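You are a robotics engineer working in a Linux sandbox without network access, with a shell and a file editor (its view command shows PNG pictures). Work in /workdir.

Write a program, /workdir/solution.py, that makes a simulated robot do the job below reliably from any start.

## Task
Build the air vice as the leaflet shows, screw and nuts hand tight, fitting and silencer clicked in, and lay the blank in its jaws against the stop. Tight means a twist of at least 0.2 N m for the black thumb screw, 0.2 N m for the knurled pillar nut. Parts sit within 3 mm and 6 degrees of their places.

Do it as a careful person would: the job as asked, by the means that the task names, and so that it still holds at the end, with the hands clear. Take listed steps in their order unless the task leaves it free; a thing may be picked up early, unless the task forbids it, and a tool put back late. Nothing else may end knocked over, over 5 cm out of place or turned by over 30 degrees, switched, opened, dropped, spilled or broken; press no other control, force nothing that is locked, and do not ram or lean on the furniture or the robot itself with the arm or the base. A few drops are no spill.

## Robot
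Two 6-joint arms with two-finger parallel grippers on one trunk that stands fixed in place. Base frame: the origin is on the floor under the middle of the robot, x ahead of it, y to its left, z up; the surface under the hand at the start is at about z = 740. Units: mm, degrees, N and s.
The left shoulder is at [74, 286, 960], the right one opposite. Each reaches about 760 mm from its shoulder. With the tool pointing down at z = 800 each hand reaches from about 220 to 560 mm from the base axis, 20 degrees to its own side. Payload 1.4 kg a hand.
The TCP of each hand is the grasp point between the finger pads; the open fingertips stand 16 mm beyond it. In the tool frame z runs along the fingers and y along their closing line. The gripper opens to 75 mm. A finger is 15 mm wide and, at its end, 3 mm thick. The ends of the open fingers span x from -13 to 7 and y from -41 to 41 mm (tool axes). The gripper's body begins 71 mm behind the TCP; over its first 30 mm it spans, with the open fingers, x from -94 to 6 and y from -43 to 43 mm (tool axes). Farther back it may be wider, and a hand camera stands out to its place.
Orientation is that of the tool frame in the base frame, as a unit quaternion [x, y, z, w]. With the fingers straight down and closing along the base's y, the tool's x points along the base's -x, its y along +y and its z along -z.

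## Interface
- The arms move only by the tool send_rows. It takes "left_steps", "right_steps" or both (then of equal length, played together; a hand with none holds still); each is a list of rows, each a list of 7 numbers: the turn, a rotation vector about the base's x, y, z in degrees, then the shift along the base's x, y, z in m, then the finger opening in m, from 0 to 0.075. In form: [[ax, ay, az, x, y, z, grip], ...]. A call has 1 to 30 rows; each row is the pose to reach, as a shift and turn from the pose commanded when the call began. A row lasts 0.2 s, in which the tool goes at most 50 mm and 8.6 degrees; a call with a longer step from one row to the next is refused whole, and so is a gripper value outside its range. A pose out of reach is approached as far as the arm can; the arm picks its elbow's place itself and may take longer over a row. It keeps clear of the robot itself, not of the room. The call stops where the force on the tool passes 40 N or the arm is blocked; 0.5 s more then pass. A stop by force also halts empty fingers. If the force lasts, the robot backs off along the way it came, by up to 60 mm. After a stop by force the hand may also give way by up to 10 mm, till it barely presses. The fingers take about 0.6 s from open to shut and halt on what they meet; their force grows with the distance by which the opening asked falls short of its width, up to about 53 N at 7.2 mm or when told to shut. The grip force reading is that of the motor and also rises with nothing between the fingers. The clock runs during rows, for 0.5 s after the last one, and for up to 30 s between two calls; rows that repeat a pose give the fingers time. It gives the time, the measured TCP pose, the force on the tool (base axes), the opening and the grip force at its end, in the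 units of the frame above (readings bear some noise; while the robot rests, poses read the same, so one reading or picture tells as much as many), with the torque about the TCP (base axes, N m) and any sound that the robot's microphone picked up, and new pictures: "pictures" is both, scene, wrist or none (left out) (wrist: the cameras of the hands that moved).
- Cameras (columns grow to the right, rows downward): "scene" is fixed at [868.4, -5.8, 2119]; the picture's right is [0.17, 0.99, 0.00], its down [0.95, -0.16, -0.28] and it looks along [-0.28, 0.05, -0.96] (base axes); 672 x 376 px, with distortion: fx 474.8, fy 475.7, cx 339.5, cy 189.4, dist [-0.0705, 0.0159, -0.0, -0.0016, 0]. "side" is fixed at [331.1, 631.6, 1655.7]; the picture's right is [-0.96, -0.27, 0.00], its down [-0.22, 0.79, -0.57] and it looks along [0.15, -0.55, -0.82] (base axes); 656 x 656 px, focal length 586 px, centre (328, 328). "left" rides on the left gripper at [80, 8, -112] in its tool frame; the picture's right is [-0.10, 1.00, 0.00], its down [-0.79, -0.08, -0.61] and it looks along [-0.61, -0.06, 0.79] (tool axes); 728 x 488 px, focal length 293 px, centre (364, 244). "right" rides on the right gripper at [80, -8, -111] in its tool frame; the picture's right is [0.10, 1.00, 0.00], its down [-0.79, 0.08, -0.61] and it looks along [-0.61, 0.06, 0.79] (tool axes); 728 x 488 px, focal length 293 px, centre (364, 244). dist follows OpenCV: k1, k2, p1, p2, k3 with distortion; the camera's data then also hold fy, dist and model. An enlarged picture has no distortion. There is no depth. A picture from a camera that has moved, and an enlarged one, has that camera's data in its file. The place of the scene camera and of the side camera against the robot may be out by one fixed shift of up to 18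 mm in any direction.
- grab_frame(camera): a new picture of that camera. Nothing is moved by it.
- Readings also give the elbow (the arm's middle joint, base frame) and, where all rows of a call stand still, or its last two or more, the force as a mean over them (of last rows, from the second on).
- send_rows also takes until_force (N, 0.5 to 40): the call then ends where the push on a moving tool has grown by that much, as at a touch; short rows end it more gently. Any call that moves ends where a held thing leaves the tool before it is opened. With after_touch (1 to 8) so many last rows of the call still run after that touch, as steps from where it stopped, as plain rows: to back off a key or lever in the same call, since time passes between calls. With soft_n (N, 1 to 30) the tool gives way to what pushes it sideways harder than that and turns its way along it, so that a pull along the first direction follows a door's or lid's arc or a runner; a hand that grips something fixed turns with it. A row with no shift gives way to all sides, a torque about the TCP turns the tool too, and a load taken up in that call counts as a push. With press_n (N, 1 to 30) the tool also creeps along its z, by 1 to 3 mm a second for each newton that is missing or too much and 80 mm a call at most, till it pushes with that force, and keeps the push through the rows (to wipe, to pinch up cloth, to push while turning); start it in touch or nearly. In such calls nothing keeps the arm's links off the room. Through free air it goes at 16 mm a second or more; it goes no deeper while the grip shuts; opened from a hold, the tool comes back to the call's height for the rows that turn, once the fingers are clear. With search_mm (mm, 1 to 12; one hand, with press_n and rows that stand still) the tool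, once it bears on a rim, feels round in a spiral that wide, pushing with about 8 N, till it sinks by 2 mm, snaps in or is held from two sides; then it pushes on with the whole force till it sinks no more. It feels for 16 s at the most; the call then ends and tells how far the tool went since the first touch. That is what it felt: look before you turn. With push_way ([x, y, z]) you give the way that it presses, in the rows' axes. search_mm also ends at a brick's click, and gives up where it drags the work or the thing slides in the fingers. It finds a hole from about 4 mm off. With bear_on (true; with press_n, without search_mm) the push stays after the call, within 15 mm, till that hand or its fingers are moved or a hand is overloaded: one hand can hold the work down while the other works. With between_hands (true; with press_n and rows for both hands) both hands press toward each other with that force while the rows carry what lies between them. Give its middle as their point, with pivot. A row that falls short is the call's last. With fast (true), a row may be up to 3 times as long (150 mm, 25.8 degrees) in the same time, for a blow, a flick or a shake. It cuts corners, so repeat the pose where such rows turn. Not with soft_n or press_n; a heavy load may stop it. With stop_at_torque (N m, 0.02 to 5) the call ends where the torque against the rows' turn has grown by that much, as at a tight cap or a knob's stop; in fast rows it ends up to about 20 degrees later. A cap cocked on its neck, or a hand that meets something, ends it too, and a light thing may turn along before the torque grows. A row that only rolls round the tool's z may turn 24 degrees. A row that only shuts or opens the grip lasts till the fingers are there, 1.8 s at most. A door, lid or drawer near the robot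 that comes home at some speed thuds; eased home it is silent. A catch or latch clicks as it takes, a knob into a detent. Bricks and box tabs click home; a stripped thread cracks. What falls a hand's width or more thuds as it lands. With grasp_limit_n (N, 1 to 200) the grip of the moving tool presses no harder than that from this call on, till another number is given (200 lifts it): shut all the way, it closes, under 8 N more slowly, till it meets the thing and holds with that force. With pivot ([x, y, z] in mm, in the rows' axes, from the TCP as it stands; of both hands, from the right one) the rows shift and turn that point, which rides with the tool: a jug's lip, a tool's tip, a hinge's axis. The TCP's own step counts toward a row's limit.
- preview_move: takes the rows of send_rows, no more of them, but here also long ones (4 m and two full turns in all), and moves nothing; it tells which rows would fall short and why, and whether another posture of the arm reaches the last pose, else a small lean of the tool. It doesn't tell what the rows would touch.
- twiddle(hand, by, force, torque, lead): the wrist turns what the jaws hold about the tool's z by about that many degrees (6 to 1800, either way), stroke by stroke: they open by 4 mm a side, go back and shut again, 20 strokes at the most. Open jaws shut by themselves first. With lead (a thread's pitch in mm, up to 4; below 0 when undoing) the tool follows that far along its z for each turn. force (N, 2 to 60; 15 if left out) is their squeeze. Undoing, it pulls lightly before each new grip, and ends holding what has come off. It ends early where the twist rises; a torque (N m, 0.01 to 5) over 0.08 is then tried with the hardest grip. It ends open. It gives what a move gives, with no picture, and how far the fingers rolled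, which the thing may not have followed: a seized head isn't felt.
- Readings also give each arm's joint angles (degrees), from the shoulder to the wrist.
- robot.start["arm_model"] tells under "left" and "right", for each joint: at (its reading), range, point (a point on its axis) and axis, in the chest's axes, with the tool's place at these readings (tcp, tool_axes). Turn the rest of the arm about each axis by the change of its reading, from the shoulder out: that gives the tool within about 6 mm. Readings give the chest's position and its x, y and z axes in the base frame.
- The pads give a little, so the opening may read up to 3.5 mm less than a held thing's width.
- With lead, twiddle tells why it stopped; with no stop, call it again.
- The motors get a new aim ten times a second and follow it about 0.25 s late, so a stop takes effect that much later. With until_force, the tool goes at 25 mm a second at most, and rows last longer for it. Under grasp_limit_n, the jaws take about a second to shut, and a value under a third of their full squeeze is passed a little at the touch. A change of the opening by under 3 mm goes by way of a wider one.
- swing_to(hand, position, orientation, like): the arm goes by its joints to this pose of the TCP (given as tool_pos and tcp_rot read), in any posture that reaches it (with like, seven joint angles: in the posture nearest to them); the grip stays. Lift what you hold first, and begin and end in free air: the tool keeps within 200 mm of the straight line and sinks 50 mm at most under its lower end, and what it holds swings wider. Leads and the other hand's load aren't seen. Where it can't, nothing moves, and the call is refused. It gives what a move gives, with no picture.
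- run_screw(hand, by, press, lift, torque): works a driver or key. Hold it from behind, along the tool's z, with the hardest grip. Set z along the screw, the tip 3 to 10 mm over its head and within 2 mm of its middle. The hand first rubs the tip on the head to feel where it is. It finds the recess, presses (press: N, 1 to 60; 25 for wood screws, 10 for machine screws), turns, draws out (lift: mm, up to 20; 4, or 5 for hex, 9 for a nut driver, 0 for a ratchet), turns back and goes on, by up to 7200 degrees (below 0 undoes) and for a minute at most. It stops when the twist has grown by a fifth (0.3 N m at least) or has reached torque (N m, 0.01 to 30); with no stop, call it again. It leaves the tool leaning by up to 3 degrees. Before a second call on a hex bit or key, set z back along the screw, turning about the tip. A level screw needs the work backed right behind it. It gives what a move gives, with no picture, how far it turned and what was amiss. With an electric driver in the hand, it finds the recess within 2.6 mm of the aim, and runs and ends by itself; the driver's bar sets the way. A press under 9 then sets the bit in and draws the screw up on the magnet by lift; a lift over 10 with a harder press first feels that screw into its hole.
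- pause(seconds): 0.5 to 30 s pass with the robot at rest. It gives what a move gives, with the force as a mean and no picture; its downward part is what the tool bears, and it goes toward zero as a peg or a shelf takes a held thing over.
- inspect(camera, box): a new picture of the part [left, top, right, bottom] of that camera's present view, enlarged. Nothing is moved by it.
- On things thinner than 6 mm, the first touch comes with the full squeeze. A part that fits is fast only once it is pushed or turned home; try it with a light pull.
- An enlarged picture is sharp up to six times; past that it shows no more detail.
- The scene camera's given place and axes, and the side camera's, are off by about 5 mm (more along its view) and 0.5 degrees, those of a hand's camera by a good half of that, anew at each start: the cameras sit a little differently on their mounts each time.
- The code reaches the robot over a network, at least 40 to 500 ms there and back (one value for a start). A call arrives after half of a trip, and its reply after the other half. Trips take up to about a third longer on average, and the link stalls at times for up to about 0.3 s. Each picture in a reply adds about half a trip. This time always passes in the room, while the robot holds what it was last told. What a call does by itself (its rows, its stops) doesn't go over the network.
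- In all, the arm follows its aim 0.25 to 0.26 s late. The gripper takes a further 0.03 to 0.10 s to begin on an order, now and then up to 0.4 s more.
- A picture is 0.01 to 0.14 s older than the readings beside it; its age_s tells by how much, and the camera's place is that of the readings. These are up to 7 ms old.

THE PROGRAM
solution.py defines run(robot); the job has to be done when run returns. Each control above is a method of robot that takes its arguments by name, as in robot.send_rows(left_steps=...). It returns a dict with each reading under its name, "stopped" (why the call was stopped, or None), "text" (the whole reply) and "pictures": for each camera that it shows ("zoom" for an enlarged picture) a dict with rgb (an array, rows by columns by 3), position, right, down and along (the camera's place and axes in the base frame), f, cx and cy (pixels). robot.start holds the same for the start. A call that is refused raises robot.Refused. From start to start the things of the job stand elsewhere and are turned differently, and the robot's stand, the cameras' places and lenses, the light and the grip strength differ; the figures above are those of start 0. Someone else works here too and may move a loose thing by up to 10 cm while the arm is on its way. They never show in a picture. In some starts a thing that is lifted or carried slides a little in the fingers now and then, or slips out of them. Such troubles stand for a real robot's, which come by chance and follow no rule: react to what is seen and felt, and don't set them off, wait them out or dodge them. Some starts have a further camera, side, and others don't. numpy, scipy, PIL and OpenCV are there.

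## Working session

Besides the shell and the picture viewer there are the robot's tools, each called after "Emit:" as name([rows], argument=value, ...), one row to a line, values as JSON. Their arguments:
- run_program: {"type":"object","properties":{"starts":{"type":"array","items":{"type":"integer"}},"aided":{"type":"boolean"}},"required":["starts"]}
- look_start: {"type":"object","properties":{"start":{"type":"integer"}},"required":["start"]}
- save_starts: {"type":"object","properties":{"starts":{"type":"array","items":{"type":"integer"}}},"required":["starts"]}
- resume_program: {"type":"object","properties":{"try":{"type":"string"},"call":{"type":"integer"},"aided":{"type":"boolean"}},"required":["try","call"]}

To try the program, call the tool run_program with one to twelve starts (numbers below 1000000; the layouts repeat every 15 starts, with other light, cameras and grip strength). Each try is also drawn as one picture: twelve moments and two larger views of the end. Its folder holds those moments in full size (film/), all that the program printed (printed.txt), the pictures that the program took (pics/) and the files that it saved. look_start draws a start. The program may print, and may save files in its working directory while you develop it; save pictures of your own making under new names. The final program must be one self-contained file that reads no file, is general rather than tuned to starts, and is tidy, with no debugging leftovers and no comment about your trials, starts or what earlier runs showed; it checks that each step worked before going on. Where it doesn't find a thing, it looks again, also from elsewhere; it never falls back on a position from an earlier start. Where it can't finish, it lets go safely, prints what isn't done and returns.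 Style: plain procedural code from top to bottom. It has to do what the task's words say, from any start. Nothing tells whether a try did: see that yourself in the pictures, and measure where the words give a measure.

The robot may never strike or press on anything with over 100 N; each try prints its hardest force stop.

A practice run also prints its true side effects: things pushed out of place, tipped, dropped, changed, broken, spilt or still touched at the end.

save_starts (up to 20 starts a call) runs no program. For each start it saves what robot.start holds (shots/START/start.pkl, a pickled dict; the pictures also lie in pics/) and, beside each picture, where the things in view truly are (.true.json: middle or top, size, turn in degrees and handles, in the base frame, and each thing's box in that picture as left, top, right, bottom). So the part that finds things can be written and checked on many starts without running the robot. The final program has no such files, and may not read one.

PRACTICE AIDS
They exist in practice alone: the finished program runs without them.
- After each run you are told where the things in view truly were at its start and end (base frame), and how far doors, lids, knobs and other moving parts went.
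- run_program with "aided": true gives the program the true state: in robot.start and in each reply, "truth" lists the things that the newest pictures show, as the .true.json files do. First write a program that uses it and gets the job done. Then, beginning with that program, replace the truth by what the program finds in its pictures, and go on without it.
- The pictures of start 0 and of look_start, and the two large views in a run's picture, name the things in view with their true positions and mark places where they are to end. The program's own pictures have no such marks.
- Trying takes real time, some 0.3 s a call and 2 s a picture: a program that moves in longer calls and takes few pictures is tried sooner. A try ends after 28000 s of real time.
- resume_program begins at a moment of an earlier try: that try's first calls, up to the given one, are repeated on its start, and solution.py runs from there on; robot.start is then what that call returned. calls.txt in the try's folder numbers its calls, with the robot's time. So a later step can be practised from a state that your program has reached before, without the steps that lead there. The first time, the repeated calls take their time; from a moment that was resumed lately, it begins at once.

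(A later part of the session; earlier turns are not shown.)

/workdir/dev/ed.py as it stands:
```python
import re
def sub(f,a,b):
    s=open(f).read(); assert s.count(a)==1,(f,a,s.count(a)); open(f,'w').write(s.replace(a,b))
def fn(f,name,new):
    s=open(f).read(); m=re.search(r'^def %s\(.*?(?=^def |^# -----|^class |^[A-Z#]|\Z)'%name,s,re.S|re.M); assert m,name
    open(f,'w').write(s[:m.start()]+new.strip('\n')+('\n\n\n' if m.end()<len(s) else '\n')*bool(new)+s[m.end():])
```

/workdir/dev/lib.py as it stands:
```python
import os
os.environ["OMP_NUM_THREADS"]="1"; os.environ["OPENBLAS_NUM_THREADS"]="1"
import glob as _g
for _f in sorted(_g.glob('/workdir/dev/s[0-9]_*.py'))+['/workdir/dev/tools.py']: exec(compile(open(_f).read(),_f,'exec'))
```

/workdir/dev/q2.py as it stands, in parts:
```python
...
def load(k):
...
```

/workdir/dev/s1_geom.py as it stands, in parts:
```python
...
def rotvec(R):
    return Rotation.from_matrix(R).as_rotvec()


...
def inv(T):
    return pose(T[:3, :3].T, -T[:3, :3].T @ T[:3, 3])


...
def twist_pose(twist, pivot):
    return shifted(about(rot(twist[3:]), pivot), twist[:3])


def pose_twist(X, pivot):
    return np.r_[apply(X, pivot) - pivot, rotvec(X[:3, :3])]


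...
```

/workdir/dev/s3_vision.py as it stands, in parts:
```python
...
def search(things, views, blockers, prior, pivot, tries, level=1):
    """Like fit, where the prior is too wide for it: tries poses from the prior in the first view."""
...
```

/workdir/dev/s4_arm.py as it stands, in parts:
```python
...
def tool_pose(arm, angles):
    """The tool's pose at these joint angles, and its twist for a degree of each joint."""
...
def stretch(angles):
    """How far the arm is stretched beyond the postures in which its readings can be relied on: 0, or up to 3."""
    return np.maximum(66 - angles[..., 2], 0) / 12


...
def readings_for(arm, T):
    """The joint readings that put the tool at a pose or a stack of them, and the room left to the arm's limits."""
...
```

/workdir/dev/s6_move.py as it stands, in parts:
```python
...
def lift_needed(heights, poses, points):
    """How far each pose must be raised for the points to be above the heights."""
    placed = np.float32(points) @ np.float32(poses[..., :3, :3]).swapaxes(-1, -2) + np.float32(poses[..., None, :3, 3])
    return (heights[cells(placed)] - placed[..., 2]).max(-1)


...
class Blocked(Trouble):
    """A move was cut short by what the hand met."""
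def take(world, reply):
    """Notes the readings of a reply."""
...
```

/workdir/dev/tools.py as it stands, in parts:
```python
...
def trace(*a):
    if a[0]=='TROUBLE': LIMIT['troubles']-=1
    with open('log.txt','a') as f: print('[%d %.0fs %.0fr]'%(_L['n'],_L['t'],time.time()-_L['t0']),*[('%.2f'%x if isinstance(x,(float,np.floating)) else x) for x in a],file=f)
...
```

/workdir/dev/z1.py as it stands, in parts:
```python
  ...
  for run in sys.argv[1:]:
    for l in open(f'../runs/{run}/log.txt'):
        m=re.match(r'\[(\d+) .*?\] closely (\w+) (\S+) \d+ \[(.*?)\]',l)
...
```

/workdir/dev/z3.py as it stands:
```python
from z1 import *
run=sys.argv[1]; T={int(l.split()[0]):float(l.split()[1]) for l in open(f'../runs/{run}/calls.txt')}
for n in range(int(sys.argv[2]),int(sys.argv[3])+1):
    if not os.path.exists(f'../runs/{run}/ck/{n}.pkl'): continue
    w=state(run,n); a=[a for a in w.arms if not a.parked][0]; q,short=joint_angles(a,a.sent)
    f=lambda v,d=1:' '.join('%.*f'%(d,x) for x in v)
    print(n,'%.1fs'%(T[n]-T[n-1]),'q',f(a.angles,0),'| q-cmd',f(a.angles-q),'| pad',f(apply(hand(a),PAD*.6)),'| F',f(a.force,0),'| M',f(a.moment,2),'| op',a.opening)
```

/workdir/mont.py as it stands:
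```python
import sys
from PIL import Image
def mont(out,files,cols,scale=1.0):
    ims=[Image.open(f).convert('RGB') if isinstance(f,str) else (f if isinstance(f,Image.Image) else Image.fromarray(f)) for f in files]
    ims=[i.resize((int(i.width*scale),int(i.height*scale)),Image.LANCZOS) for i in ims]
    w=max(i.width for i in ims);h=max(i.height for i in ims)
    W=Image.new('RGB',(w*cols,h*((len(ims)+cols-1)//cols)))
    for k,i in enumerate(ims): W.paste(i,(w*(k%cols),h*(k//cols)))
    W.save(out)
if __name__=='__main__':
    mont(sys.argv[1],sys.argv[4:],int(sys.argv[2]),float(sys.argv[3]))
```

```bash
cd /workdir; cat solution.py; ls runs | tail -5; cat runs/052*/printed.txt | head -80; cat dev/s4_arm.py
```

```text
def run(robot):
    def show(r): print([l for l in r['text'].split('\n') if not any(k in l for k in ('force:','moment','opening','elbow','chest','tcp_rot','right_','truth'))], r['stopped'])
    show(robot.send_rows(left_steps=[[0,0,0,0.06*i,0.02*i,0,0.075] for i in range(1,9)],fast=True))
    show(robot.send_rows(left_steps=[[0,0,0,-0.02*i,0,0,0.075] for i in range(1,4)],fast=True))
    show(robot.send_rows(left_steps=[[0,0,0,x,0,0,0.075] for x in (0.03,0.06,0.09,0.12,0.09,0.06,0.03,0,0)],fast=True))
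    show(robot.send_rows(left_steps=[[0,0,a,x,0,0,0.075] for x,a in ((0.03,0),(0.06,0),(0.09,0),(0.09,20),(0.09,40),(0.09,60),(0.06,60),(0.03,60),(0,60),(0,60))],fast=True))
050_start44
050_start54
050_start56
051_start56
052_start56
['time_s: 1.3', 'left_tool_pos: [462.3, 391.3, 954.5]', 'left_joint angles: [-11.5, 43.2, 0.0, 50.6, 84.6, 90.4, -10.5]', 'left hand out of reach, approached as far as the arm can: row 3 (row 3: joint 4 at its end (1 is at the shoulder); short by 43.0 mm and 0.0 degrees)', "left joints allow a turn about the tool's z of: [110.0, -130.0]"] None
['time_s: 2.6', 'left_tool_pos: [393.1, 389.1, 955.0]', 'left_joint angles: [-13.2, 28.8, 0.0, 74.6, 79.4, 90.4, -12.2]', "left joints allow a turn about the tool's z of: [110.0, -130.0]"] None
['time_s: 3.9', 'left_tool_pos: [465.7, 397.7, 956.7]', 'left_joint angles: [-12.1, 43.6, 0.0, 49.4, 84.5, 90.4, -11.7]', 'left hand out of reach, approached as far as the arm can: row 3 (row 3: joint 4 at its end (1 is at the shoulder); short by 29.0 mm and 0.0 degrees)', "left joints allow a turn about the tool's z of: [110.0, -130.0]"] None
['time_s: 4.8', 'left_tool_pos: [471.2, 398.3, 959.6]', 'left_joint angles: [-12.1, 44.0, 0.0, 48.0, 84.4, 90.4, -11.6]', 'left hand out of reach, approached as far as the arm can: row 1 (row 1: joint 4 at its end (1 is at the shoulder); short by 27.0 mm and 0.0 degrees)', "left joints allow a turn about the tool's z of: [110.0, -130.0]"] None


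# ---------------------------------------------------------------- the arms' geometry

LIMITS = np.array([[-125, -60, 20, -85, -80, -115], [125, 112, 165, 85, 80, 115]], float)
FRICTION = np.array([0.45, 1.5, 1.1, 1.05, 0.75, 0.6])  # degrees by which each joint trails its command
DRAG = np.array([0, 0, 0, 0.5, 0.5, 0.5])  # rows by which the wrist's joints lag behind the others
STIFFNESS = np.array([80, 80, 80, 10, 10, 10]) * 1000 * np.radians(1) ** 2  # N mm per square degree
WRIST = np.array([-44.0, 0.0, -166.3])
OFFSET, UPPER_ARM, FOREARM, CROOK, WRIST_LINK = 20.0, 264.0, 252.24, 13.76, 74.0
SPAN, OPEN = 514.0, 75.0
PAD = np.array([0.0, 0.0, 10.0])  # the point of the tool frame that pinches
FLEX = 0.45  # mm that the arm bends, unseen by its motors, for each newton of push


def tool_pose(arm, angles):
    """The tool's pose at these joint angles, and its twist for a degree of each joint."""
    links = ((0, 0, 0), (OFFSET, 0, 0), (0, 0, UPPER_ARM), ry(-CROOK) @ (0, 0, FOREARM), (0, 0, WRIST_LINK), (0, 0, 0))
    T, axes, points = pose(p=arm.shoulder), [], []
    for link, axis, angle in zip(links, (2, 1, 1, 1, 0, 2), np.radians(angles)):
        T = T @ pose(rot(np.eye(3)[axis] * angle), link)
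        axes.append(T[:3, axis])
        points.append(T[:3, 3])
    T = T @ pose(p=-WRIST)
    return T, np.radians(np.vstack([np.cross(axes, T[:3, 3] - points).T, np.transpose(axes)]))


def joint_angles(arm, T):
    """The joint angles for one tool pose or a stack of them, and by how much (mm) the arm is too short."""
    R = T[..., :3, :3]
    x, y, z = np.moveaxis(R @ WRIST + T[..., :3, 3] - arm.shoulder, -1, 0)
    swing = np.arctan2(y, x)
    c, s = np.cos(swing)[..., None], np.sin(swing)[..., None]
    outward, sideways = c * R[..., 0, :] + s * R[..., 1, :], c * R[..., 1, :] - s * R[..., 0, :]
    pitch = np.arctan2(outward[..., 2], R[..., 2, 2]) % (2 * np.pi)
    out, up = np.hypot(x, y) - OFFSET - WRIST_LINK * np.sin(pitch), z - WRIST_LINK * np.cos(pitch)
    span = np.clip(np.hypot(out, up), 20, SPAN)
    elbow = np.arccos((span ** 2 - UPPER_ARM ** 2 - FOREARM ** 2) / (2 * UPPER_ARM * FOREARM))
    shoulder = np.arctan2(out, up) - np.arctan2(FOREARM * np.sin(elbow), UPPER_ARM + FOREARM * np.cos(elbow))
    elbow = elbow + np.radians(CROOK)
    angles = [swing, shoulder, elbow, pitch - shoulder - elbow, -np.arcsin(np.clip(sideways[..., 2], -1, 1)),
              np.arctan2(sideways[..., 0], sideways[..., 1])]
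    return np.degrees(np.stack(angles, -1)), np.hypot(out, up) - SPAN


def make_arm(name, side):
    """An arm. Its error, which the hand camera measures, is a shift, six joint offsets and a sag."""
    return SimpleNamespace(
        name=name, side=side, shoulder=np.array([60.0, 300 * side, 960]), camera=None, local=np.eye(4),
        error=np.r_[np.zeros(9), 0.3], doubt=np.diag(np.square([18, 18, 3, 0.8, 0.8, 0.8, 2.2, 1.8, 2.8, 0.3])),
        angles=None, sent=None, grip=OPEN, opening=OPEN, held=None, load=np.zeros(6), trim=np.zeros(6), parked=False,
        failures=[])


def sag(angles):
    """How much the arm's weight bends each joint, relatively."""
    upper, fore, wrist = np.moveaxis(np.sin(np.radians(np.cumsum(angles[..., 1:4], -1) - (0, CROOK, 0))), -1, 0)
    return np.stack([0 * upper, upper + 0.6 * fore + 0.2 * wrist, 1.5 * fore + 0.45 * wrist, wrist, 0 * upper, 0 * upper], -1)


def bearing(arm, point):
    """The direction from the arm's shoulder to a point, in degrees."""
    return np.degrees(np.arctan2(*(point - arm.shoulder)[1::-1]))


def stretch(angles):
    """How far the arm is stretched beyond the postures in which its readings can be relied on: 0, or up to 3."""
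    return np.maximum(66 - angles[..., 2], 0) / 12


def hand(arm, angles=None):
    """Where the tool truly is at these joint readings, or at the present ones."""
    angles = arm.angles if angles is None else angles
    return arm.local @ shifted(tool_pose(arm, angles + arm.error[3:9] + arm.error[9] * sag(angles))[0], arm.error[:3])


def readings_for(arm, T):
    """The joint readings that put the tool at a pose or a stack of them, and the room left to the arm's limits."""
    T = pose(p=-arm.error[:3]) @ inv(arm.local) @ T
    angles, short = joint_angles(arm, T)
    angles = angles - arm.error[3:9]
    angles = angles - arm.error[9] * sag(angles)
    room = np.minimum(np.minimum(angles - LIMITS[0], LIMITS[1] - angles).min(-1), -short)
    return np.clip(angles, *LIMITS), room
```

```bash
cd /workdir; ls runs/052_start56; cat runs/052_start56/calls.txt; ls shots | head -80 | tr '\n' ' '; cd dev; python3 z3.py 050_start56 0 2; sed -n 268,338p s9_work.py
```

```text
calls.txt
film
film.png
pics
printed.txt
solution.py
1 1.3 s send_rows
2 2.6 s send_rows
3 3.9 s send_rows
4 4.8 s send_rows
0 1 10 11 12 13 14 2 3 4 5 6 7 8 9     if not moves:
        return []
    ends = [shifted(about(rz(skew), centre) @ thing["T"], move) for move in moves for skew in (0, -20, 20, 40)]
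    later = grasp_costs(world, maps, thing["kind"], ends, grasps(thing["kind"]), 4.0).min((0, 2)).reshape(-1, 4) + (0, 4, 4, 8)
    return [(move, min(*costs, 15) + min(np.linalg.norm(centre + move - arm.shoulder) for arm in world.arms) / 2)
            for costs, move in zip(later, moves)]


def best_nudge(world, thing):
    """The cost, the arm, the tool pose beside a thing and the shift from there that push it to an easier place."""
    maps, beside = clearance_maps(world, thing), clearance_maps(world, None)
    corners, centre, choices = apply(thing["T"], SHAPES[thing["kind"]]["corners"]), middle(thing), []
    foot, top = corners[:, 2].min(), corners[:, 2].max()
    for (move, later), arm in itertools.product(nudges(world, thing, maps), world.arms):
        turns = np.array([rz(bearing(arm, centre) + turn) @ ry(-tilt) @ DOWN @ rz(roll)
                          for turn in range(-30, 31, 15) for tilt in (20, 35, *range(45, 71, 5)) for roll in range(-90, 91, 15)])
        tips = np.array([pose(R, UP * (np.abs(R[2, :2]) @ (6, 2.7)) - R @ (0, 0, 16)) for R in turns])
        for z, gap in itertools.product({foot + 2, top - 8, top - 4}, (9, 15, 22)):
            start = centre - unit(move) * (gap + ((centre - corners) @ unit(move)).max())
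            poses, shift = pose(p=(*start[:2], z)) @ tips, move + unit(move) * gap
            costs = np.max([pose_costs(arm, maps if share else beside, pose(p=shift * share) @ poses, 0, 2.0)[0]
                            for share in np.linspace(0, 1, 5)], axis=0) + retry_costs(arm, poses)
            choices.append((costs.min() + later + (z - foot) / 8 + 10 / (top - z), arm, poses[costs.argmin()], shift))
    return min(choices, key=lambda choice: choice[0], default=(NEVER, None, None, None))


def nudge(world, thing, needed):
    """Pushes a thing to where it is easier to pinch, and farther away only if that is needed. Tells whether it has."""
    clear_way(world, thing)
    cost, arm, T, shift = best_nudge(world, thing)
    if cost >= NEVER or not needed and shift @ (arm.shoulder - middle(thing)) < 0:
        return False
    trace("nudge", thing["kind"], arm.name, cost - np.linalg.norm(middle(thing) - arm.shoulder) / 2, shift.round(), readings_for(arm, T)[0].round(), 180 - lean(T), (apply(T, (0, 0, 16)) - middle(thing)).round())
    use(world, arm)
    arm.failures.append(T)
    travel(world, arm, shifted(T, UP * (np.ptp(around(thing, 0)[:, 2]) + 20)), 0)
    aim = T = look_closely(world, arm, thing) @ T
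    descend(world, arm, T)
    before = middle(thing)
    for _ in range(2):
        short = (shift - (hand(arm) - T)[:3, 3]) @ unit(shift)
        if short > 5:
            aim = shifted(aim, unit(shift) * (short if aim is T else min(short, 20)))
            path = straight(arm, aim, 6)
            drive(world, arm, along(arm, [arm.angles, *path, path[-1]], 2.5 * (apply(T, PAD)[2] < TABLE + 28)))
            trace("nudged", (hand(arm) - T)[:3, 3], arm.force)
    thing["T"] = shifted(thing["T"], (hand(arm) - T)[:3, 3] * (0.7, 0.7, 0))
    drive(world, arm, [at_rest(arm, arm.angles)])
    glide(world, arm, shifted(hand(arm), UP * 50), 8)
    look_closely(world, arm, thing, 14, 25)
    if np.linalg.norm(middle(thing) - before) > 6:
        arm.failures.pop()
    return True


# ---------------------------------------------------------------- screwing

THREAD, PITCH = 7.5, 1.25
TIGHT = 0.4  # N m; it leaves room for the joints' friction in the reading


def best_stroke(world, thing):
    """The arm, the tool poses and the opening of the longest easy stroke about the thing's head, clockwise."""
    point, _, width, _, _ = PINCHES[thing["kind"]][0]
    maps, head, best = clearance_maps(world, thing), apply(thing["T"], point), None
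    body = np.array([point for point in hand_points(width, width + 18) if point[2] < -40])
    for arm, tilt in itertools.product(world.arms, range(0, 56, 5)):
        turns = [rz(bearing(arm, head) + turn) @ ry(-tilt) @ DOWN for turn in range(110, -111, -5)]
        poses = np.array([pose(R, head - R @ PAD * 0.6) for R in turns])
        costs, levels = pose_costs(arm, maps, poses, width, 2.0)
        costs += np.maximum(lift_needed(maps[-1], poses, body) + 25, 0) / 4
```

```bash
cd /workdir; cat > solution.py <<'E'
def run(robot):
    def show(r): print([l for l in r['text'].split('\n') if not any(k in l for k in ('force:','moment','opening','elbow','chest','tcp_rot','right_','truth','allow'))][:8], r['stopped'])
    print(robot.start['left_tool_pos'])
    go=lambda *ps: show(robot.send_rows(left_steps=[[0,0,0,x/1000,y/1000,z/1000,0.075] for x,y,z in ps],fast=True))
    go((50,0,0),(100,0,0),(100,0,0))
    go((-20,0,0),(-40,0,0),(-60,0,0),(-60,0,0))
    go((60,0,0),(120,0,0),(180,0,0),(180,0,0))
    go((0,0,0),(0,0,0))
    go((-20,0,0),(-40,0,0),(-60,0,0),(-60,0,0))
    go(*[(-30*i,-25*i,0) for i in range(1,14)])
    go((0,0,0),(0,0,0))
    go((-30,0,0),(30,0,0))
    go((30,0,0),(60,0,0),(60,0,0))
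E
```

```text
(no output)
```

Emit:
run_program(starts=[56])

```text
start 56: the program ran to its end; ended at 13 s after 9 calls; force stops 0; side effects: none; picture: runs/053_start56/film.png
truly, at the start (base frame, mm): short dowel pin middle [512.0, -262.0, 755.0], turned 59.0 degrees; short dowel pin middle [460.0, -470.0, 755.0], turned -87.0 degrees; fixed jaw middle [251.0, 208.0, 756.0], turned -8.0 degrees; sliding jaw middle [343.0, 312.0, 756.0], turned -158.0 degrees; keeper strip middle [530.0, 247.0, 745.0], turned -27.0 degrees; stepped soft jaw middle [490.0, 115.0, 760.0], turned -44.0 degrees; keeper strip middle [526.0, 34.0, 745.0], turned -110.0 degrees; stepped soft jaw middle [313.0, 89.0, 760.0], turned 163.0 degrees; air cylinder middle [453.0, -377.0, 761.0], turned -89.0 degrees; rod guard middle [592.0, -399.0, 758.0], turned 178.0 degrees; orange tipped stop pin middle [257.0, -369.0, 777.0], turned -87.0 degrees; trial blank middle [537.0, -495.0, 750.0], turned -151.0 degrees; black thumb screw middle [369.0, -526.0, 773.0], turned -14.0 degrees; knurled pillar nut middle [267.0, -201.0, 758.0], turned 90.0 degrees; knurled pillar nut middle [310.0, -330.0, 774.0], turned -87.0 degrees; knurled pillar nut middle [314.0, -384.0, 774.0], turned -87.0 degrees
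truly, at the end (base frame, mm): short dowel pin middle [512.0, -262.0, 755.0], turned 59.0 degrees; short dowel pin middle [460.0, -470.0, 755.0], turned -87.0 degrees; fixed jaw middle [251.0, 208.0, 756.0], turned -8.0 degrees; sliding jaw middle [343.0, 312.0, 756.0], turned -158.0 degrees; keeper strip middle [530.0, 247.0, 745.0], turned -27.0 degrees; stepped soft jaw middle [490.0, 115.0, 760.0], turned -44.0 degrees; keeper strip middle [526.0, 34.0, 745.0], turned -110.0 degrees; stepped soft jaw middle [313.0, 89.0, 760.0], turned 163.0 degrees; air cylinder middle [453.0, -377.0, 761.0], turned -89.0 degrees; rod guard middle [592.0, -399.0, 758.0], turned 178.0 degrees; orange tipped stop pin middle [257.0, -369.0, 777.0], turned -87.0 degrees; trial blank middle [537.0, -495.0, 750.0], turned -151.0 degrees; black thumb screw middle [369.0, -526.0, 773.0], turned -14.0 degrees; knurled pillar nut middle [267.0, -201.0, 758.0], turned 90.0 degrees; knurled pillar nut middle [310.0, -330.0, 774.0], turned -87.0 degrees; knurled pillar nut middle [314.0, -384.0, 774.0], turned -87.0 degrees
[315.7, 346.2, 958.6]
['time_s: 1.3', 'left_tool_pos: [413.6, 348.5, 959.5]', 'left_joint angles: [-6.9, 29.3, 0.0, 72.3, 78.6, 90.3, -6.5]'] None
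['time_s: 2.8', 'left_tool_pos: [356.8, 343.7, 956.1]', 'left_joint angles: [-7.2, 17.7, 0.0, 89.9, 74.4, 90.3, -6.6]'] None
['time_s: 3.9', 'left_tool_pos: [470.3, 350.5, 952.2]', 'left_joint angles: [-6.3, 43.7, 0.0, 50.3, 84.6, 90.3, -5.9]', 'left hand out of reach, approached as far as the arm can: row 2 (row 2: joint 4 at its end (1 is at the shoulder); short by 14.0 mm and 0.0 degrees)'] None
['time_s: 5.0', 'left_tool_pos: [473.7, 350.3, 955.8]', 'left_joint angles: [-6.2, 43.8, 0.0, 49.3, 84.5, 90.3, -5.9]'] None
['time_s: 6.5', 'left_tool_pos: [402.7, 344.8, 953.3]', 'left_joint angles: [-6.6, 28.3, 0.0, 75.6, 78.0, 90.3, -5.9]'] None
['time_s: 9.8', 'left_tool_pos: [31.0, 41.2, 955.7]', 'left_joint angles: [86.3, -1.8, 0.0, 112.0, 70.5, 89.3, 85.7]', "left hand out of reach, approached as far as the arm can: row 13 (row 13: the arm would meet the robot's body; short by 23.0 mm and 0.0 degrees)"] None
['time_s: 10.9', 'left_tool_pos: [30.8, 40.4, 955.8]', 'left_joint angles: [86.3, -1.8, 0.0, 112.0, 70.5, 89.3, 86.5]'] None
['time_s: 12.1', 'left_tool_pos: [57.6, 38.3, 957.1]', 'left_joint angles: [80.4, -1.3, 0.0, 111.2, 70.5, 89.3, 83.1]'] None
['time_s: 13.4', 'left_tool_pos: [116.8, 37.7, 956.8]', 'left_joint angles: [68.5, 2.4, 0.0, 107.5, 70.5, 89.4, 69.8]'] None
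```

```bash
cd /workdir; python3 - <<'E'
import pickle
s=pickle.load(open('shots/0/start.pkl','rb'))
m=s['arm_model']['left']
print(type(m), m.keys() if hasattr(m,'keys') else '')
for k,v in m.items():
    print(k, v if not isinstance(v,list) else [ (j['at'],j['range']) if isinstance(j,dict) else j for j in v])
E
cd dev; cat z3.py; python3 z3.py 050_start42 868 878;  python3 z3.py 050_start56 693 699; cat tools.py | head -80
```

```text
<class 'dict'> dict_keys(['at', 'range', 'point', 'axis', 'slides', 'tcp', 'tool_axes'])
at [43.61, 15.37, 0.0, 91.09, 73.22, 89.5, 43.01]
range [[-148.0, 173.0], [-88.0, 118.0], [0.0, 0.0], [2.0, 175.0], [-88.0, 88.0], [2.0, 178.0], [-118.0, 118.0]]
point [[60.0, 300.0, -40.9], [74.5, 286.2, 0.0], [74.5, 286.2, 0.0], [125.1, 237.9, 254.6], [307.6, 64.2, 242.7], [336.5, 36.6, 168.9], [307.8, 63.5, 133.4]]
axis [[0.0, 0.0, -1.0], [0.6897, 0.7241, 0.0], [0.0, 0.0, 0.0], [0.6897, 0.7241, 0.0], [0.6897, 0.7241, 0.0], [0.7241, -0.6897, 0.0057], [0.0019, 0.0103, 0.9999]]
slides [False, False, False, False, False, False, False]
tcp [263.6, 62.6, 2.5]
tool_axes [[-0.9999, 0.0105, 0.0018], [0.0105, 0.9999, -0.0103], [-0.0019, -0.0103, -0.9999]]
from z1 import *
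run=sys.argv[1]; T={int(l.split()[0]):float(l.split()[1]) for l in open(f'../runs/{run}/calls.txt')}
for n in range(int(sys.argv[2]),int(sys.argv[3])+1):
    if not os.path.exists(f'../runs/{run}/ck/{n}.pkl'): continue
    w=state(run,n); a=[a for a in w.arms if not a.parked][0]; q,short=joint_angles(a,a.sent)
    f=lambda v,d=1:' '.join('%.*f'%(d,x) for x in v)
    print(n,'%.1fs'%(T[n]-T[n-1]),'q',f(a.angles,0),'| q-cmd',f(a.angles-q),'| pad',f(apply(hand(a),PAD*.6)),'| F',f(a.force,0),'| M',f(a.moment,2),'| op',a.opening)
868 5.5s q -24 64 36 68 2 -4 | q-cmd -0.0 1.3 -0.3 0.8 0.1 0.1 | pad 542.1 85.5 834.8 | F 8 -3 0 | M 0.05 0.07 0.00 | op 42.6
871 4.7s q -22 65 36 78 -8 -108 | q-cmd -0.3 1.7 -6.1 4.6 -0.8 -0.2 | pad 549.9 82.5 828.4 | F -7 3 -0 | M -0.02 -0.06 0.00 | op 42.6
872 1.3s q -23 67 27 77 -8 -108 | q-cmd 1.1 4.1 -9.1 9.8 -10.6 -103.7 | pad 583.2 67.5 851.5 | F -15 6 -4 | M -0.49 -1.03 -0.02 | op 42.6
875 2.1s q -23 73 21 78 -15 -108 | q-cmd -1.0 6.1 -13.8 -0.1 -7.8 -0.6 | pad 590.6 81.8 825.9 | F -16 8 -4 | M -0.52 -1.02 -0.05 | op 42.6
877 4.2s q 14 3 100 79 1 1 | q-cmd -1.1 2.8 -4.5 3.5 0.4 -1.0 | pad 296.8 351.1 987.5 | F 6 -1 2 | M 0.05 0.07 0.04 | op 42.6
693 4.5s q -35 33 100 76 -4 7 | q-cmd -0.1 0.1 -0.1 0.2 0.3 0.3 | pad 278.4 -410.5 868.0 | F -1 -1 0 | M -0.03 -0.01 -0.02 | op 75.0
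695 12.8s q -13 -11 135 57 13 8 | q-cmd -1.1 -12.3 -13.4 25.0 -0.1 0.1 | pad 220.2 -359.8 888.4 | F 4 -3 1 | M 0.08 0.05 0.03 | op 36.9
697 2.2s q -11 -15 136 58 13 9 | q-cmd 1.5 -26.4 -17.3 41.0 0.3 1.1 | pad 223.5 -355.0 896.6 | F -1 -2 2 | M 0.00 0.04 0.02 | op 36.9
698 1.1s q -10 -16 104 86 13 9 | q-cmd 5.3 -19.0 1.2 10.1 14.4 10.1 | pad 239.4 -355.2 1034.1 | F -0 -1 1 | M -0.04 -0.07 -0.01 | op 36.9
import pickle,sys,glob,json
sys.path.insert(0,'/workdir')
from mont import mont
np.set_printoptions(precision=2,suppress=True,linewidth=200)
def overlay(view,things,blockers=(),im=None,col=(0,255,0),s=1):
    if im is None: im=cv2.resize(view['image'],None,fx=s,fy=s,interpolation=cv2.INTER_CUBIC)
    P,_,_=visible_edges(view,things,blockers,4/s,5000)
    for u,v in (project(view,P)[0]+.5)*s-.5: cv2.circle(im,(int(round(u*8)),int(round(v*8))),6,col,-1,cv2.LINE_AA,3)
    return im
def truth(i):
    d={}
    for f in glob.glob(f'/workdir/shots/{i}/pics/*.true.json'):
        for t in json.load(open(f))['things']: d[(t['name'],tuple(t['centre']))]=t
    return [tthing(t) for t in d.values()]
KIND={'short dowel pin':'dowel','fixed jaw':'fixed','sliding jaw':'slider','keeper strip':'keeper','stepped soft jaw':'soft','air cylinder':'cylinder','rod guard':'guard','orange tipped stop pin':'pin','trial blank':'blank','black thumb screw':'screw','knurled pillar nut':'nut'}
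def tthing(t):
    k=KIND[t['name']]; R=rz(t['yaw'])
    return dict(kind=k,T=pose(R,np.array(t['centre'])-R@SHAPES[k]['middle']),tilt=t['tilt'])
def fit_dims(kind,obs,fixed=(),rounds=5,sig=1.5):
    # obs: list of dict(views,T,blockers,prior)
    f,d=PM[kind]; names=[n for n in d if n not in fixed]; d0=dict(d)
    for n in names: d[n]+=np.random.uniform(-.01,.01)
    for rd in range(rounds):
        SHAPES[kind]=f(**d); S0=SHAPES[kind]
        pert=[f(**{**d,n:d[n]+1e-5}) for n in names]
        n=len(names); A=np.zeros((n+6*len(obs),)*2); b=np.zeros(len(A)); rms=[]
        A[:n,:n]=np.eye(n)/sig**2; b[:n]=[(d0[k]-d[k])/sig**2 for k in names]
        for oi,o in enumerate(obs):
            sl=np.r_[np.arange(n),n+6*oi+np.arange(6)]; th=dict(kind=kind,T=o['T'])
            A[np.ix_(sl[n:],sl[n:])]+=np.linalg.inv(o.get('prior',spread(5,3)))*(30 if 'mean' in o else 1)
            if 'mean' in o: b[sl[n:]]-=30*np.linalg.inv(o['prior'])@pose_twist(o['T']@inv(o['mean']),o['mean'][:3,3])
            for v in o['views']:
                eye=v['T'][:3,3]; SHAPES[kind]=S0; P,D,_=outline(th,eye); dP=[]
                for S in pert: SHAPES[kind]=S; dP.append((outline(th,eye)[0]-P)/1e-5)
                SHAPES[kind]=S0
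                at,z=project(v,P); k=(z>20)&(at>5).all(1)&(at<v['size']-6).all(1)&~hidden(P,eye,[th]+o.get('blockers',[]))
                if k.sum()<5: continue
                P,D,z=P[k],D[k],z[k]; dP=np.array(dP)[:,k]; at,N=edge_normals(v,P,D)
                w=max(1.0,np.median(v['f']/z)*[1,.6,.35,.2,.1,.1,.1,.1][rd]); off,st=edges_across(v,at,N,min(2*w+1,9.9))
                W=st*np.exp(-.5*(off/w)**2); tot=W.sum(1); e=(W**2*off).sum(1)/((W**2).sum(1)+1e-12)
                push=(np.c_[N*v['f'],-((at-v['c'])*N).sum(1)]/z[:,None])@v['T'][:3,:3].T
                J=np.c_[(dP*push).sum(2).T,push,np.cross(P-o['T'][:3,3],push)]; tr=tot**2/(tot**2+.08)
                A[np.ix_(sl,sl)]+=J.T@(J*tr[:,None]); b[sl]+=J.T@(tr*e); rms.append((np.sqrt((tr*e*e).sum()/tr.sum()),tr.mean()))
        x=np.linalg.solve(A,b)
        for i,k in enumerate(names): d[k]+=x[i]
        for oi,o in enumerate(obs): o['T']=twist_pose(x[n+6*oi:n+6*oi+6],o['T'][:3,3])@o['T']
    SHAPES[kind]=f(**d); sd=np.sqrt(np.diag(np.linalg.inv(A)))
    print(kind,' '.join('%s=%.2f%s'%(k,d[k],'(%.1f)'%s if s>.1 else '') for k,s in zip(names,sd)),'| rms,found',np.mean(rms,0))
def save_dims(): json.dump({k:v[1] for k,v in PM.items()},open('/workdir/dev/dims.json','w'))
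def tool(r,h): return pose(Rotation.from_quat(r[h+'_tcp_rot']).as_matrix(),r[h+'_tool_pos'])
def rectify(v,T,ax,lim,at,s=5,g=10):
    # plane of frame T spanned by axes ax=(i,j); lim=(a0,a1,b0,b1); third coordinate = at
    a=np.arange(lim[0],lim[1],1/s); b=np.arange(lim[2],lim[3],1/s); P=np.full((len(b),len(a),3),float(at))
    P[...,ax[0]]=a[None]; P[...,ax[1]]=b[:,None]
    im=cv2.remap(v['image'],project(v,apply(T,P))[0].astype(np.float32),None,cv2.INTER_CUBIC); o=im.copy()
    for x in np.arange(np.ceil(lim[0]/g)*g,lim[1],g): u=int((x-lim[0])*s); cv2.line(o,(u,0),(u,len(b)),(255,255,0)); cv2.putText(im,'%g'%x,(u+1,10),0,.35,(255,255,255)); cv2.putText(o,'%g'%x,(u+1,10),0,.35,(255,255,255))
    for y in np.arange(np.ceil(lim[2]/g)*g,lim[3],g): u=int((y-lim[2])*s); cv2.line(o,(0,u),(len(a),u),(255,255,0)); cv2.putText(im,'%g'%y,(1,u-1),0,.35,(255,255,255)); cv2.putText(o,'%g'%y,(1,u-1),0,.35,(255,255,255))
    return cv2.addWeighted(im,.75,o,.25,0)
# ---- development tracing (not in the final program)
import time,os,copy
DEG=np.array([1,1,1,57.3,57.3,57.3]); _L={'n':0,'t':0,'pic':0,'t0':time.time()}
def trace(*a):
    if a[0]=='TROUBLE': LIMIT['troubles']-=1
    with open('log.txt','a') as f: print('[%d %.0fs %.0fr]'%(_L['n'],_L['t'],time.time()-_L['t0']),*[('%.2f'%x if isinstance(x,(float,np.floating)) else x) for x in a],file=f)
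def trace_view(name,view,things,blockers=()):
    os.makedirs('o',exist_ok=True); _L['pic']+=1
    cv2.imwrite('o/%04d_%d_%s.jpg'%(_L['n'],_L['pic'],name),(overlay(view,things,blockers) if things else view['image'])[...,::-1])
LIMIT=dict(real=3600,troubles=8)
class Cap(BaseException): pass
class Spy:
    def __init__(s,robot): s.r=robot; s.start=robot.start; s.Refused=robot.Refused; s.truth=None
    def __getattr__(s,k):
        def f(**kw):
            if time.time()-_L['t0']>LIMIT['real'] or LIMIT['troubles']<0: raise Cap()
            r=getattr(s.r,k)(**kw); _L['n']+=1; _L['t']=r.get('time_s',_L['t'])
            if r.get('truth'): s.truth=r['truth']
            if r.get('stopped'): trace('STOPPED',r['stopped'])
            for l in r.get('text','').split('\n'):
                if l and k in ('send_rows','swing_to') and not l.startswith(('left','right','stop','time_s','chest','truth')): trace('TEXT',l[:300])
            return r
```

```bash
cd /workdir; cp -r dev/s[0-9]_*.py bak/ ; cd dev; python3 - <<'E'
from ed import *
fn('s6_move.py','drive','''def follow(world, arm, aims, skips=2):
    """Sends tool poses with their openings, a row each, or several where the step is too long.

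    Where the arm falls short of a row, it goes on with the next, a few times.
    """
    rows = [(arm.sent, arm.grip, None)]
    for T, grip, *_ in aims:
        last = rows[-1][0]
        step = pose_twist(T @ inv(last), last[:3, 3])
        count = int(max(np.linalg.norm(step[:3]) / 140, np.degrees(np.linalg.norm(step[3:])) / 25)) + 1
        rows += [(twist_pose(step * (i + 1) / count, last[:3, 3]) @ last, grip, step / count) for i in range(count)]
    ends = list(range(len(rows), 1, -30))[::-1]
    for first, end in zip([1] + ends, ends):
        steps = [np.r_[np.degrees(rotvec(T[:3, :3] @ arm.sent[:3, :3].T)), (T - arm.sent)[:3, 3] / 1000, grip / 1000].tolist()
                 for T, grip, _ in rows[first:end]]
        reply = take(world, world.robot.send_rows(**{arm.name + "_steps": steps}, fast=True))
        short = re.search(r"as far as the arm can: row (\\d+).*short by ([\\d.]+) mm and ([\\d.]+) degrees", reply["text"])
        done = first + int(short[1]) if short else end
        arm.sent, arm.grip, step = rows[done - 1]
        arm.parked = False
        if reply["stopped"]:
            arm.sent = tool_pose(arm, arm.angles)[0]
            raise (Trouble if "left the tool" in reply["stopped"] else Blocked)(reply["stopped"])
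        if short:
            trace("SHORT", short[0], "of", end - first)
            length = np.linalg.norm(step[:3]) + np.degrees(np.linalg.norm(step[3:]))
            share = min((float(short[2]) + float(short[3])) / max(length, 0.1), 1)
            arm.sent = twist_pose(-step * share, arm.sent[:3, 3]) @ arm.sent
            if not skips:
                raise Blocked("the arm does not get there")
            return follow(world, arm, rows[done:], skips - 1)


def drive(world, arm, commands, grips=None):
    """Sends joint commands, with the openings of the fingers."""
    grips = np.broadcast_to(np.clip(arm.grip if grips is None else grips, 0, OPEN), len(commands))
    follow(world, arm, [(tool_pose(arm, np.clip(angles, *LIMITS))[0], float(grip)) for angles, grip in zip(commands, grips)])
''')
E
grep -n "def twist_pose" -A8 s1_geom.py; grep -n "def pose_twist" -A8 s1_geom.py; cat s8_plan.py
```

```text
63:def twist_pose(twist, pivot):
64-    return shifted(about(rot(twist[3:]), pivot), twist[:3])
65-
66-
67-def pose_twist(X, pivot):
68-    return np.r_[apply(X, pivot) - pivot, rotvec(X[:3, :3])]
69-
70-
71-def unit(v):
67:def pose_twist(X, pivot):
68-    return np.r_[apply(X, pivot) - pivot, rotvec(X[:3, :3])]
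69-
70-
71-def unit(v):
72-    return v / (np.linalg.norm(v, axis=-1, keepdims=True) + 1e-12)
73-
74-
75-def lean(T):


# ---------------------------------------------------------------- choosing grasps

NEVER = 1000.0
# Where things can be pinched: point, turn of the closing line from the thing's y, width, cost, room along the face.
PINCHES = dict(
    dowel=[((0, 0, 24), 0, 10, 0, 0)],
    pin=[((0, 0, 50), 0, 10, 0, 0)],
    screw=[((0, 0, 60), 0, 26, 0, 0)],
    nut=[((0, 0, 31), 0, 25, 0, 0), ((0, 0, 12), 0, 15, 3, 0)],
    fitting=[((0, 0, 24), 0, 14, 0, 0)],
    silencer=[((0, 0, 20), 0, 14, 0, 0)],
    fixed=[((-1, 0, 17), 90, 38, 0, 22)],
    slider=[((0, 0, 16), 90, 40, 0, 14), ((0, 0, 20), 0, 50, 0, 12)],
    keeper=[((0, 0, 9), 90, 48, 0, 12), ((0, 8, 9), 90, 48, 0.3, 0), ((0, 0, 9), 0, 36, 0, 17)],
    cylinder=[((0, 0, 35), 90, 60, 0, 16), ((-1, 0, 30), 0, 50, 0, 18)],
    soft=[((5, 0, 28), 0, 56, 0, 0), ((5.8, 19, 33), 90, 11.6, 0.5, 0), ((5.8, -19, 33), 90, 11.6, 0.5, 0)],
    guard=[((0, 0, 28), 0, 51, 0, 10), ((0, 0, 37), 90, 32.8, 1, 20)],
    blank=[((0, 0, 14), 0, 56.4, 0, 22), ((0, 0, 14), 90, 64, 1, 19)],
)
# Each finger's gap to the thing, the hand's margin to everything else, and the cost of having no more.
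CLEARANCES = ((3, 0, 5.0), (4.5, 2, 2.0), (6.5, 5, 0.6), (9, 9, 0.0))


def rougher(kind, G, point, width, slide):
    """Grasps that end up much like G once the fingers have squared the thing, with their extra costs."""
    model = SHAPES[kind]
    if kind in ROUND:
        turns = [(G[:3, :3] @ rz(skew), 4 + abs(skew) / 20 + 12 * abs(G[2, 2])) for skew in range(-90, 91, 15) if abs(G[2, 2]) < 0.5]
        return [(pose(R, model["middle"] - 1.25 * R @ PAD), extra) for R, extra in turns if np.ptp(model["corners"] @ R[:, 1]) < width + 18]
    found = [(shifted(about(rz(skew), point) @ G, slide * share), abs(skew) / 6 + np.linalg.norm(slide * share) / 8)
             for skew in range(-40, 41, 10) for share in ((-1, 0, 1) if slide.any() else (0,))]
    wide = hand_points(OPEN, OPEN)
    return [(T, extra) for T, extra in found if extra and not inside(apply(T, wide), dict(kind=kind, T=np.eye(4)), 3.5).any()]


def grasps(kind):
    """The ways to hold a thing: tool pose in its frame, width, cost, and rougher ways that end up much the same."""
    found, thing = [], dict(kind=kind, T=np.eye(4))
    for (point, turn, width, cost, room), flip in itertools.product(PINCHES[kind], (0,) if kind in ROUND else (0, 180)):
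        snug, point = hand_points(width + 3, width + 9), np.array(point, float)
        for tilt in range(-180, 180, 5 if kind in ROUND else 10):
            R = rz(turn + flip) @ ry(-tilt) @ DOWN
            G = pose(R, point - R @ PAD)
            if not inside(apply(G, snug), thing, 1.2).any():
                found.append(SimpleNamespace(G=G, width=width, cost=cost, rough=rougher(kind, G, point, width, rz(turn)[:, 0] * room)))
    return found


def symmetries(kind):
    """The motions that leave a thing as it was."""
    turns = range(0, 360, 10) if kind in ROUND else (0, 180) if kind in ("slider", "guard", "blank") else (0,)
    flips = (0, 180) if kind in ("dowel", "blank", "keeper") else (0,)
    return np.array([about(ry(flip), SHAPES[kind]["middle"]) @ pose(rz(turn)) for flip in flips for turn in turns])


def clearance_maps(world, thing):
    heights = height_map(world, thing)
    return [widened(heights, margin) + 1 for _, margin, _ in CLEARANCES]


def pose_costs(arm, maps, poses, width, give):
    """How awkward each tool pose is, and its clearance. The hand may stay up to `give` higher than the pose."""
    flat = poses.reshape(-1, 4, 4)
    costs, levels = np.full(len(flat), NEVER), np.zeros(len(flat), int)
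    live = np.flatnonzero((flat[:, 2, 2] < -0.3) & (np.linalg.norm(flat[:, :3, 3] - arm.shoulder, axis=1) < 780))
    angles, room = readings_for(arm, flat[live])
    tilt = 1 + flat[live, 2, 2]
    posture = stretch(angles) ** 2 + (np.maximum(12 - room, 0) / 7) ** 2 + tilt + (np.maximum(tilt - 0.36, 0) / 0.18) ** 2
    live, posture = live[room > 0], posture[room > 0]
    for level, (heights, (gap, _, cost)) in enumerate(zip(maps, CLEARANCES)):
        points = hand_points(width, min(width + 2 * gap, OPEN) if width else 0)
        lift = np.concatenate([lift_needed(heights, flat[some], points) for some in np.array_split(live, len(live) // 2000 + 1)])
        live, posture, lift = live[lift <= give], posture[lift <= give], lift[lift <= give]
        total = posture + cost + 3 * (np.maximum(lift, 0) / give) ** 2
        levels[live[total < costs[live]]] = level
        costs[live] = np.minimum(costs[live], total)
    return costs.reshape(poses.shape[:-2]), levels.reshape(poses.shape[:-2])


def retry_costs(arm, poses):
    """The extra cost of tool poses that are much like those with which the arm has failed."""
    return sum(3 * (np.linalg.norm((poses - T) * (60, 60, 60, 1), axis=(-2, -1)) < 45) for T in arm.failures)


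def grasp_costs(world, maps, kind, poses, ways, give):
    """The cost of each arm holding the thing at each pose in each way, at its best symmetry."""
    alike = np.array(poses)[:, None] @ symmetries(kind)
    return np.array([np.transpose([pose_costs(arm, maps, alike @ way.G, way.width, give)[0].min(1) + way.cost for way in ways])
                     for arm in world.arms])


def free_spots(world, thing, radius):
    """Places spread over the free table within easy reach."""
    free = footprint(world.table) & (height_map(world, thing) < TABLE + 1)
    room = cv2.distanceTransform(free, cv2.DIST_L2, 5) * CELL - radius
    spots = np.argwhere(room[::5, ::5] > 8) * 5 * CELL + MAP_CORNER
    near, far = np.sort([np.linalg.norm(spots - arm.shoulder[:2], axis=1) for arm in world.arms], axis=0)
    merit = np.minimum(room[cells(spots)], 45) - np.maximum(np.abs(near - 450) - 50, 0) / 3 - np.maximum(far - 520, 0) / 15
    found = []
    while len(found) < 14 and merit.max(initial=-99) > -40:
        found.append(np.r_[spots[merit.argmax()], TABLE])
        merit[np.linalg.norm(spots - found[-1][:2], axis=1) < 50] = -99
    return found


def site(T, entry=0.0, give=3.0, cost=0.0, final=False, against=(0, 0, 0), press=0.0):
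    """A place for a thing. It meets its seat `entry` above it, and may be let go `give` above it.

    On its way down it is to touch a face or stop in the direction `against` of the base, aiming `press` beyond it.
    """
    return SimpleNamespace(T=T, entry=entry, give=give, cost=cost, final=final, against=against, press=press)


def stopovers(world, thing, lying):
    """Where the thing can be put down to be taken anew."""
    kind, found = thing["kind"], []
    for i, rest in enumerate(rests(kind)[:None if lying else 1]):
        if kind in ("screw", "pin") and i == 0 or kind in ("pin", "silencer") and lean(rest) > 170:
            continue
        radius = np.linalg.norm(apply(rest, SHAPES[kind]["corners"])[:, :2], axis=1).max()
        rolls = kind in ROUND and abs(rest[2, 2]) < 0.99
        if rolls and lean(thing["T"]) > 150:
            rest = resting(kind, ry(105))
        turns = range(0, 360, 20) if rolls or kind not in ROUND else [0]
        found += [site(pose(rz(turn), spot) @ rest, cost=4 * rolls + 2 * (kind in ("dowel", "fitting", "silencer")))
                  for spot in free_spots(world, thing, radius + 20 * (kind in ROUND)) for turn in turns]
    depth = SINKS.get(kind)
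    heights = widened(height_map(world, thing), 14)
    for rack, (x, y, z, radius) in itertools.product(of_kind(world.things, "rack"), RACK_HOLES if depth else []):
        T = pose(p=apply(rack["T"], (x, y, z - depth)))
        if radius > 5 and heights[cells(T[:3, 3])] < TABLE + RACK_TOP + 3:
            found.append(site(T, depth, 4))
    return found


def settled(kind, T):
    """The pose that a round thing falls into when it is let go at T on the table."""
    rest = min(rests(kind), key=lambda rest: abs(lean(rest) - lean(T)))
    turn = heading(T[:, 2:]) - heading(rest[:, 2:])
    return pose(rz(turn), (*middle(dict(kind=kind, T=T))[:2], TABLE)) @ rest


def plan(world, thing, goal):
    """Chooses how to take the thing on its way to goal: a grasp, and the sites that it may go to, with their costs."""
    kind, maps = thing["kind"], clearance_maps(world, thing)
    ways = world.grasps[kind] = world.grasps.get(kind) or grasps(kind)
    direct = 2 * grasp_costs(world, maps, kind, [goal.T], ways, goal.give)[:, 0]
    picks = []
    for (a, arm), (w, way) in itertools.product(enumerate(world.arms), enumerate(ways)):
        holds, extras = zip((way.G, 0), *way.rough)
        poses = (thing["T"] @ symmetries(kind))[:, None] @ np.array(holds)
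        for rough, width in ((slice(1), way.width), (slice(1, None), min(way.width + 14, OPEN - 6))):
            costs, levels = pose_costs(arm, maps, poses[:, rough], width, 4.0)
            costs = costs + extras[rough] + way.cost + retry_costs(arm, poses[:, rough])
            if costs.min(initial=NEVER) < NEVER:
                i = np.unravel_index(costs.argmin(), costs.shape)
                picks.append(SimpleNamespace(arm=arm, T=poses[:, rough][i], G=way.G, width=way.width, rough=bool(rough.start), cost=costs[i],
                                             opening=min(width + 2 * CLEARANCES[levels[i]][0], OPEN), index=(a, w)))
    onward, sites = np.full_like(direct, NEVER), []

    def total(pick):
        return pick.cost + min(onward[pick.index], NEVER if pick.rough else direct[pick.index])

    for lying, enough in ((False, direct.min() + 5), (True, direct.min() + 30)):
        if picks and min(map(total, picks)) > enough:
            sites = stopovers(world, thing, lying)
            if sites:
                costs = grasp_costs(world, maps, kind, [s.T for s in sites], ways, 4.0)
                fees = np.array([s.cost + 4 for s in sites])
                for _ in range(5):
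                    values = fees + (costs + np.minimum(direct, onward)[:, None]).min((0, 2))
                    onward = (costs + values[:, None]).min(1)
                for s, value in zip(sites, values):
                    s.cost = value
    if min(map(total, picks), default=NEVER) >= NEVER:
        return SimpleNamespace(thing=thing, total=NEVER)
    best = min(picks, key=total)
    trace("plan", kind, best.arm.name, "rough" * best.rough, "pick", best.cost, "direct", direct[best.index], direct.min(), "via", onward[best.index], "tilt", 180 - lean(best.T), "J3", readings_for(best.arm, best.T)[0][2])
    return SimpleNamespace(**vars(best), thing=thing, total=total(best), sites=sites + [goal] * (not best.rough))


def seat(x, y, z, turn=0, **how):
    return site(pose(rz(turn), (x, y, z)), final=True, **how)


# The leaflet's steps, with each part's place on the base.
STEPS = [
    ("dowel", seat(-116, 26, DECK - 13.6, entry=13.6, give=8)),
    ("dowel", seat(-116, -26, DECK - 13.6, entry=13.6, give=8)),
    ("fixed", seat(-111, 0, DECK, entry=16.4)),
    ("screw", seat(-116, 0, DECK - 2.5, entry=34.5)),
    ("slider", seat(2.8, 0, DECK, entry=6.1)),
    ("keeper", seat(13.1, 45, RAIL, entry=23.3)),
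    ("keeper", seat(13.1, -45, RAIL, 180, entry=23.3)),
    ("cylinder", seat(92.2, 0, DECK, entry=23.4)),
    *[("nut", seat(x, y, RAIL + 17.5, entry=5.8)) for y in (52, -52) for x in (13.1, 92.2)],
    ("soft", seat(-92, 0, DECK, entry=21.5, give=14, against=(-1, 0, 0), press=1.5)),
    ("soft", seat(-17.2, 0, DECK, 180, entry=21.5, give=14, against=(1, 0, 0), press=1.5)),
    ("guard", seat(42.5, 0, DECK, entry=16, give=15)),
    ("silencer", seat(74.2, 0, DECK + 34, entry=8, give=1)),
    ("fitting", seat(110.2, 0, DECK + 34, entry=8, give=1)),
    ("pin", seat(-54.7, 37.6, DECK - 13.6, entry=13.6)),
    ("blank", seat(-54.6, 0.6, DECK + 35, 90, entry=5, against=(0, 1, 0))),
]
```

```bash
cd /workdir/dev; python3 - <<'E'
from ed import *
sub('s9_work.py','''        costs += np.maximum(lift_needed(maps[-1], poses, body) + 25, 0) / 4
''','''        costs += np.maximum(lift_needed(maps[-1], poses, body) + 25, 0) / 4
        costs += 20 * np.maximum(stretch(readings_for(arm, poses)[0]) - 1.9, 0)
''')
E
grep -H "\] stroke" ../runs/050*/log.txt | awk '{print $1,$5,$6,$8}' | sed 's/..\/runs\///; s/\/log.txt//' | tr '\n' ';'; cat z1.py | head -30
```

```text
050_start31:[130 left 120 45.00;050_start31:[360 left 50 45.00;050_start31:[527 right 60 50.00;050_start31:[669 left 120 40.00;050_start31:[776 right 125 40.00;050_start33:[180 left 215 10.00;050_start33:[410 left 90 35.00;050_start33:[518 left 75 40.00;050_start33:[641 left 215 5.00;050_start33:[713 left 220 10.00;050_start35:[116 left 215 10.00;050_start35:[322 left 65 35.00;050_start35:[461 right 100 45.00;050_start35:[587 left 210 10.00;050_start35:[657 right 215 10.00;050_start40:[148 left 130 35.00;050_start40:[407 left 75 45.00;050_start40:[528 left 75 45.00;050_start40:[649 left 205 10.00;050_start40:[717 left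 220 10.00;050_start42:[139 left 130 30.00;050_start42:[601 left 65 45.00;050_start42:[739 right 70 55.00;050_start42:[864 left 215 10.00;050_start42:[889 left 215 10.00;050_start42:[964 left 125 40.00;050_start44:[169 left 215 10.00;050_start44:[311 left 95 30.00;050_start44:[410 left 85 40.00;050_start44:[520 left 215 5.00;050_start44:[583 left 215 10.00;050_start54:[159 left 210 10.00;050_start54:[363 left 90 35.00;050_start54:[469 left 95 45.00;050_start54:[596 left 215 5.00;050_start54:[668 left 215 10.00;050_start56:[165 left 220 0.00;050_start56:[308 right 220 0.00;050_start56:[368 right 220 0.00;050_start56:[430 right 220 0.00;050_start56:[514 right 220 0.00;from lib import *
import re
from PIL import Image
def load_view(run,n,T):
    calls=[int(l.split()[0]) for l in open(f'../runs/{run}/calls.txt') if l.split()[-1] in ('inspect','grab_frame')]
    files=sorted(glob.glob(f'../runs/{run}/pics/*.png'),key=lambda f:int(os.path.basename(f).split('_')[0]))
    f=[files[calls.index(n)-len(calls)]]
    j=json.load(open(f[0][:-4]+'.json')); j['rgb']=np.array(Image.open(f[0]).convert('RGB'))
    return dict(make_view(j),T=T)
def state(run,n):
    cks=sorted(int(os.path.basename(f)[:-4]) for f in glob.glob(f'../runs/{run}/ck/[0-9]*.pkl'))
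    return pickle.load(open(f'../runs/{run}/ck/{max(k for k in cks if k<=n)}.pkl','rb'))[0]
if __name__=='__main__':
  for run in sys.argv[1:]:
    for l in open(f'../runs/{run}/log.txt'):
        m=re.match(r'\[(\d+) .*?\] closely (\w+) (\S+) \d+ \[(.*?)\]',l)
        if not m: continue
        n=int(m[1]); w=state(run,n); arm=[a for a in w.arms if not a.parked][0]
        th=min(of_kind(w.things,m[2]),key=lambda t:np.linalg.norm(middle(t)-hand(arm)[:3,3]))
        v=load_view(run,n,hand(arm)@arm.camera)
        if v is None: continue
        r=search([th],[v],solids(w,th),spread((4,4,6),(.5,.5,2)),middle(th),16)
        sd=np.sqrt(np.diag(np.linalg.inv(r['known']+np.linalg.inv(spread((4,4,6),(.5,.5,2))))))[2]
        print(run[-2:],n,arm.name[0],m[2][:5],'%.2f>%.2f'%(float(m[3]),r['support']),'z %.1f>%.1f(%.1f)'%(float(m[4].split()[2]),pose_twist(r['X'],middle(th))[2],sd),middle(th)[:2].round().astype(int),arm.angles[1:4].round().astype(int))
```

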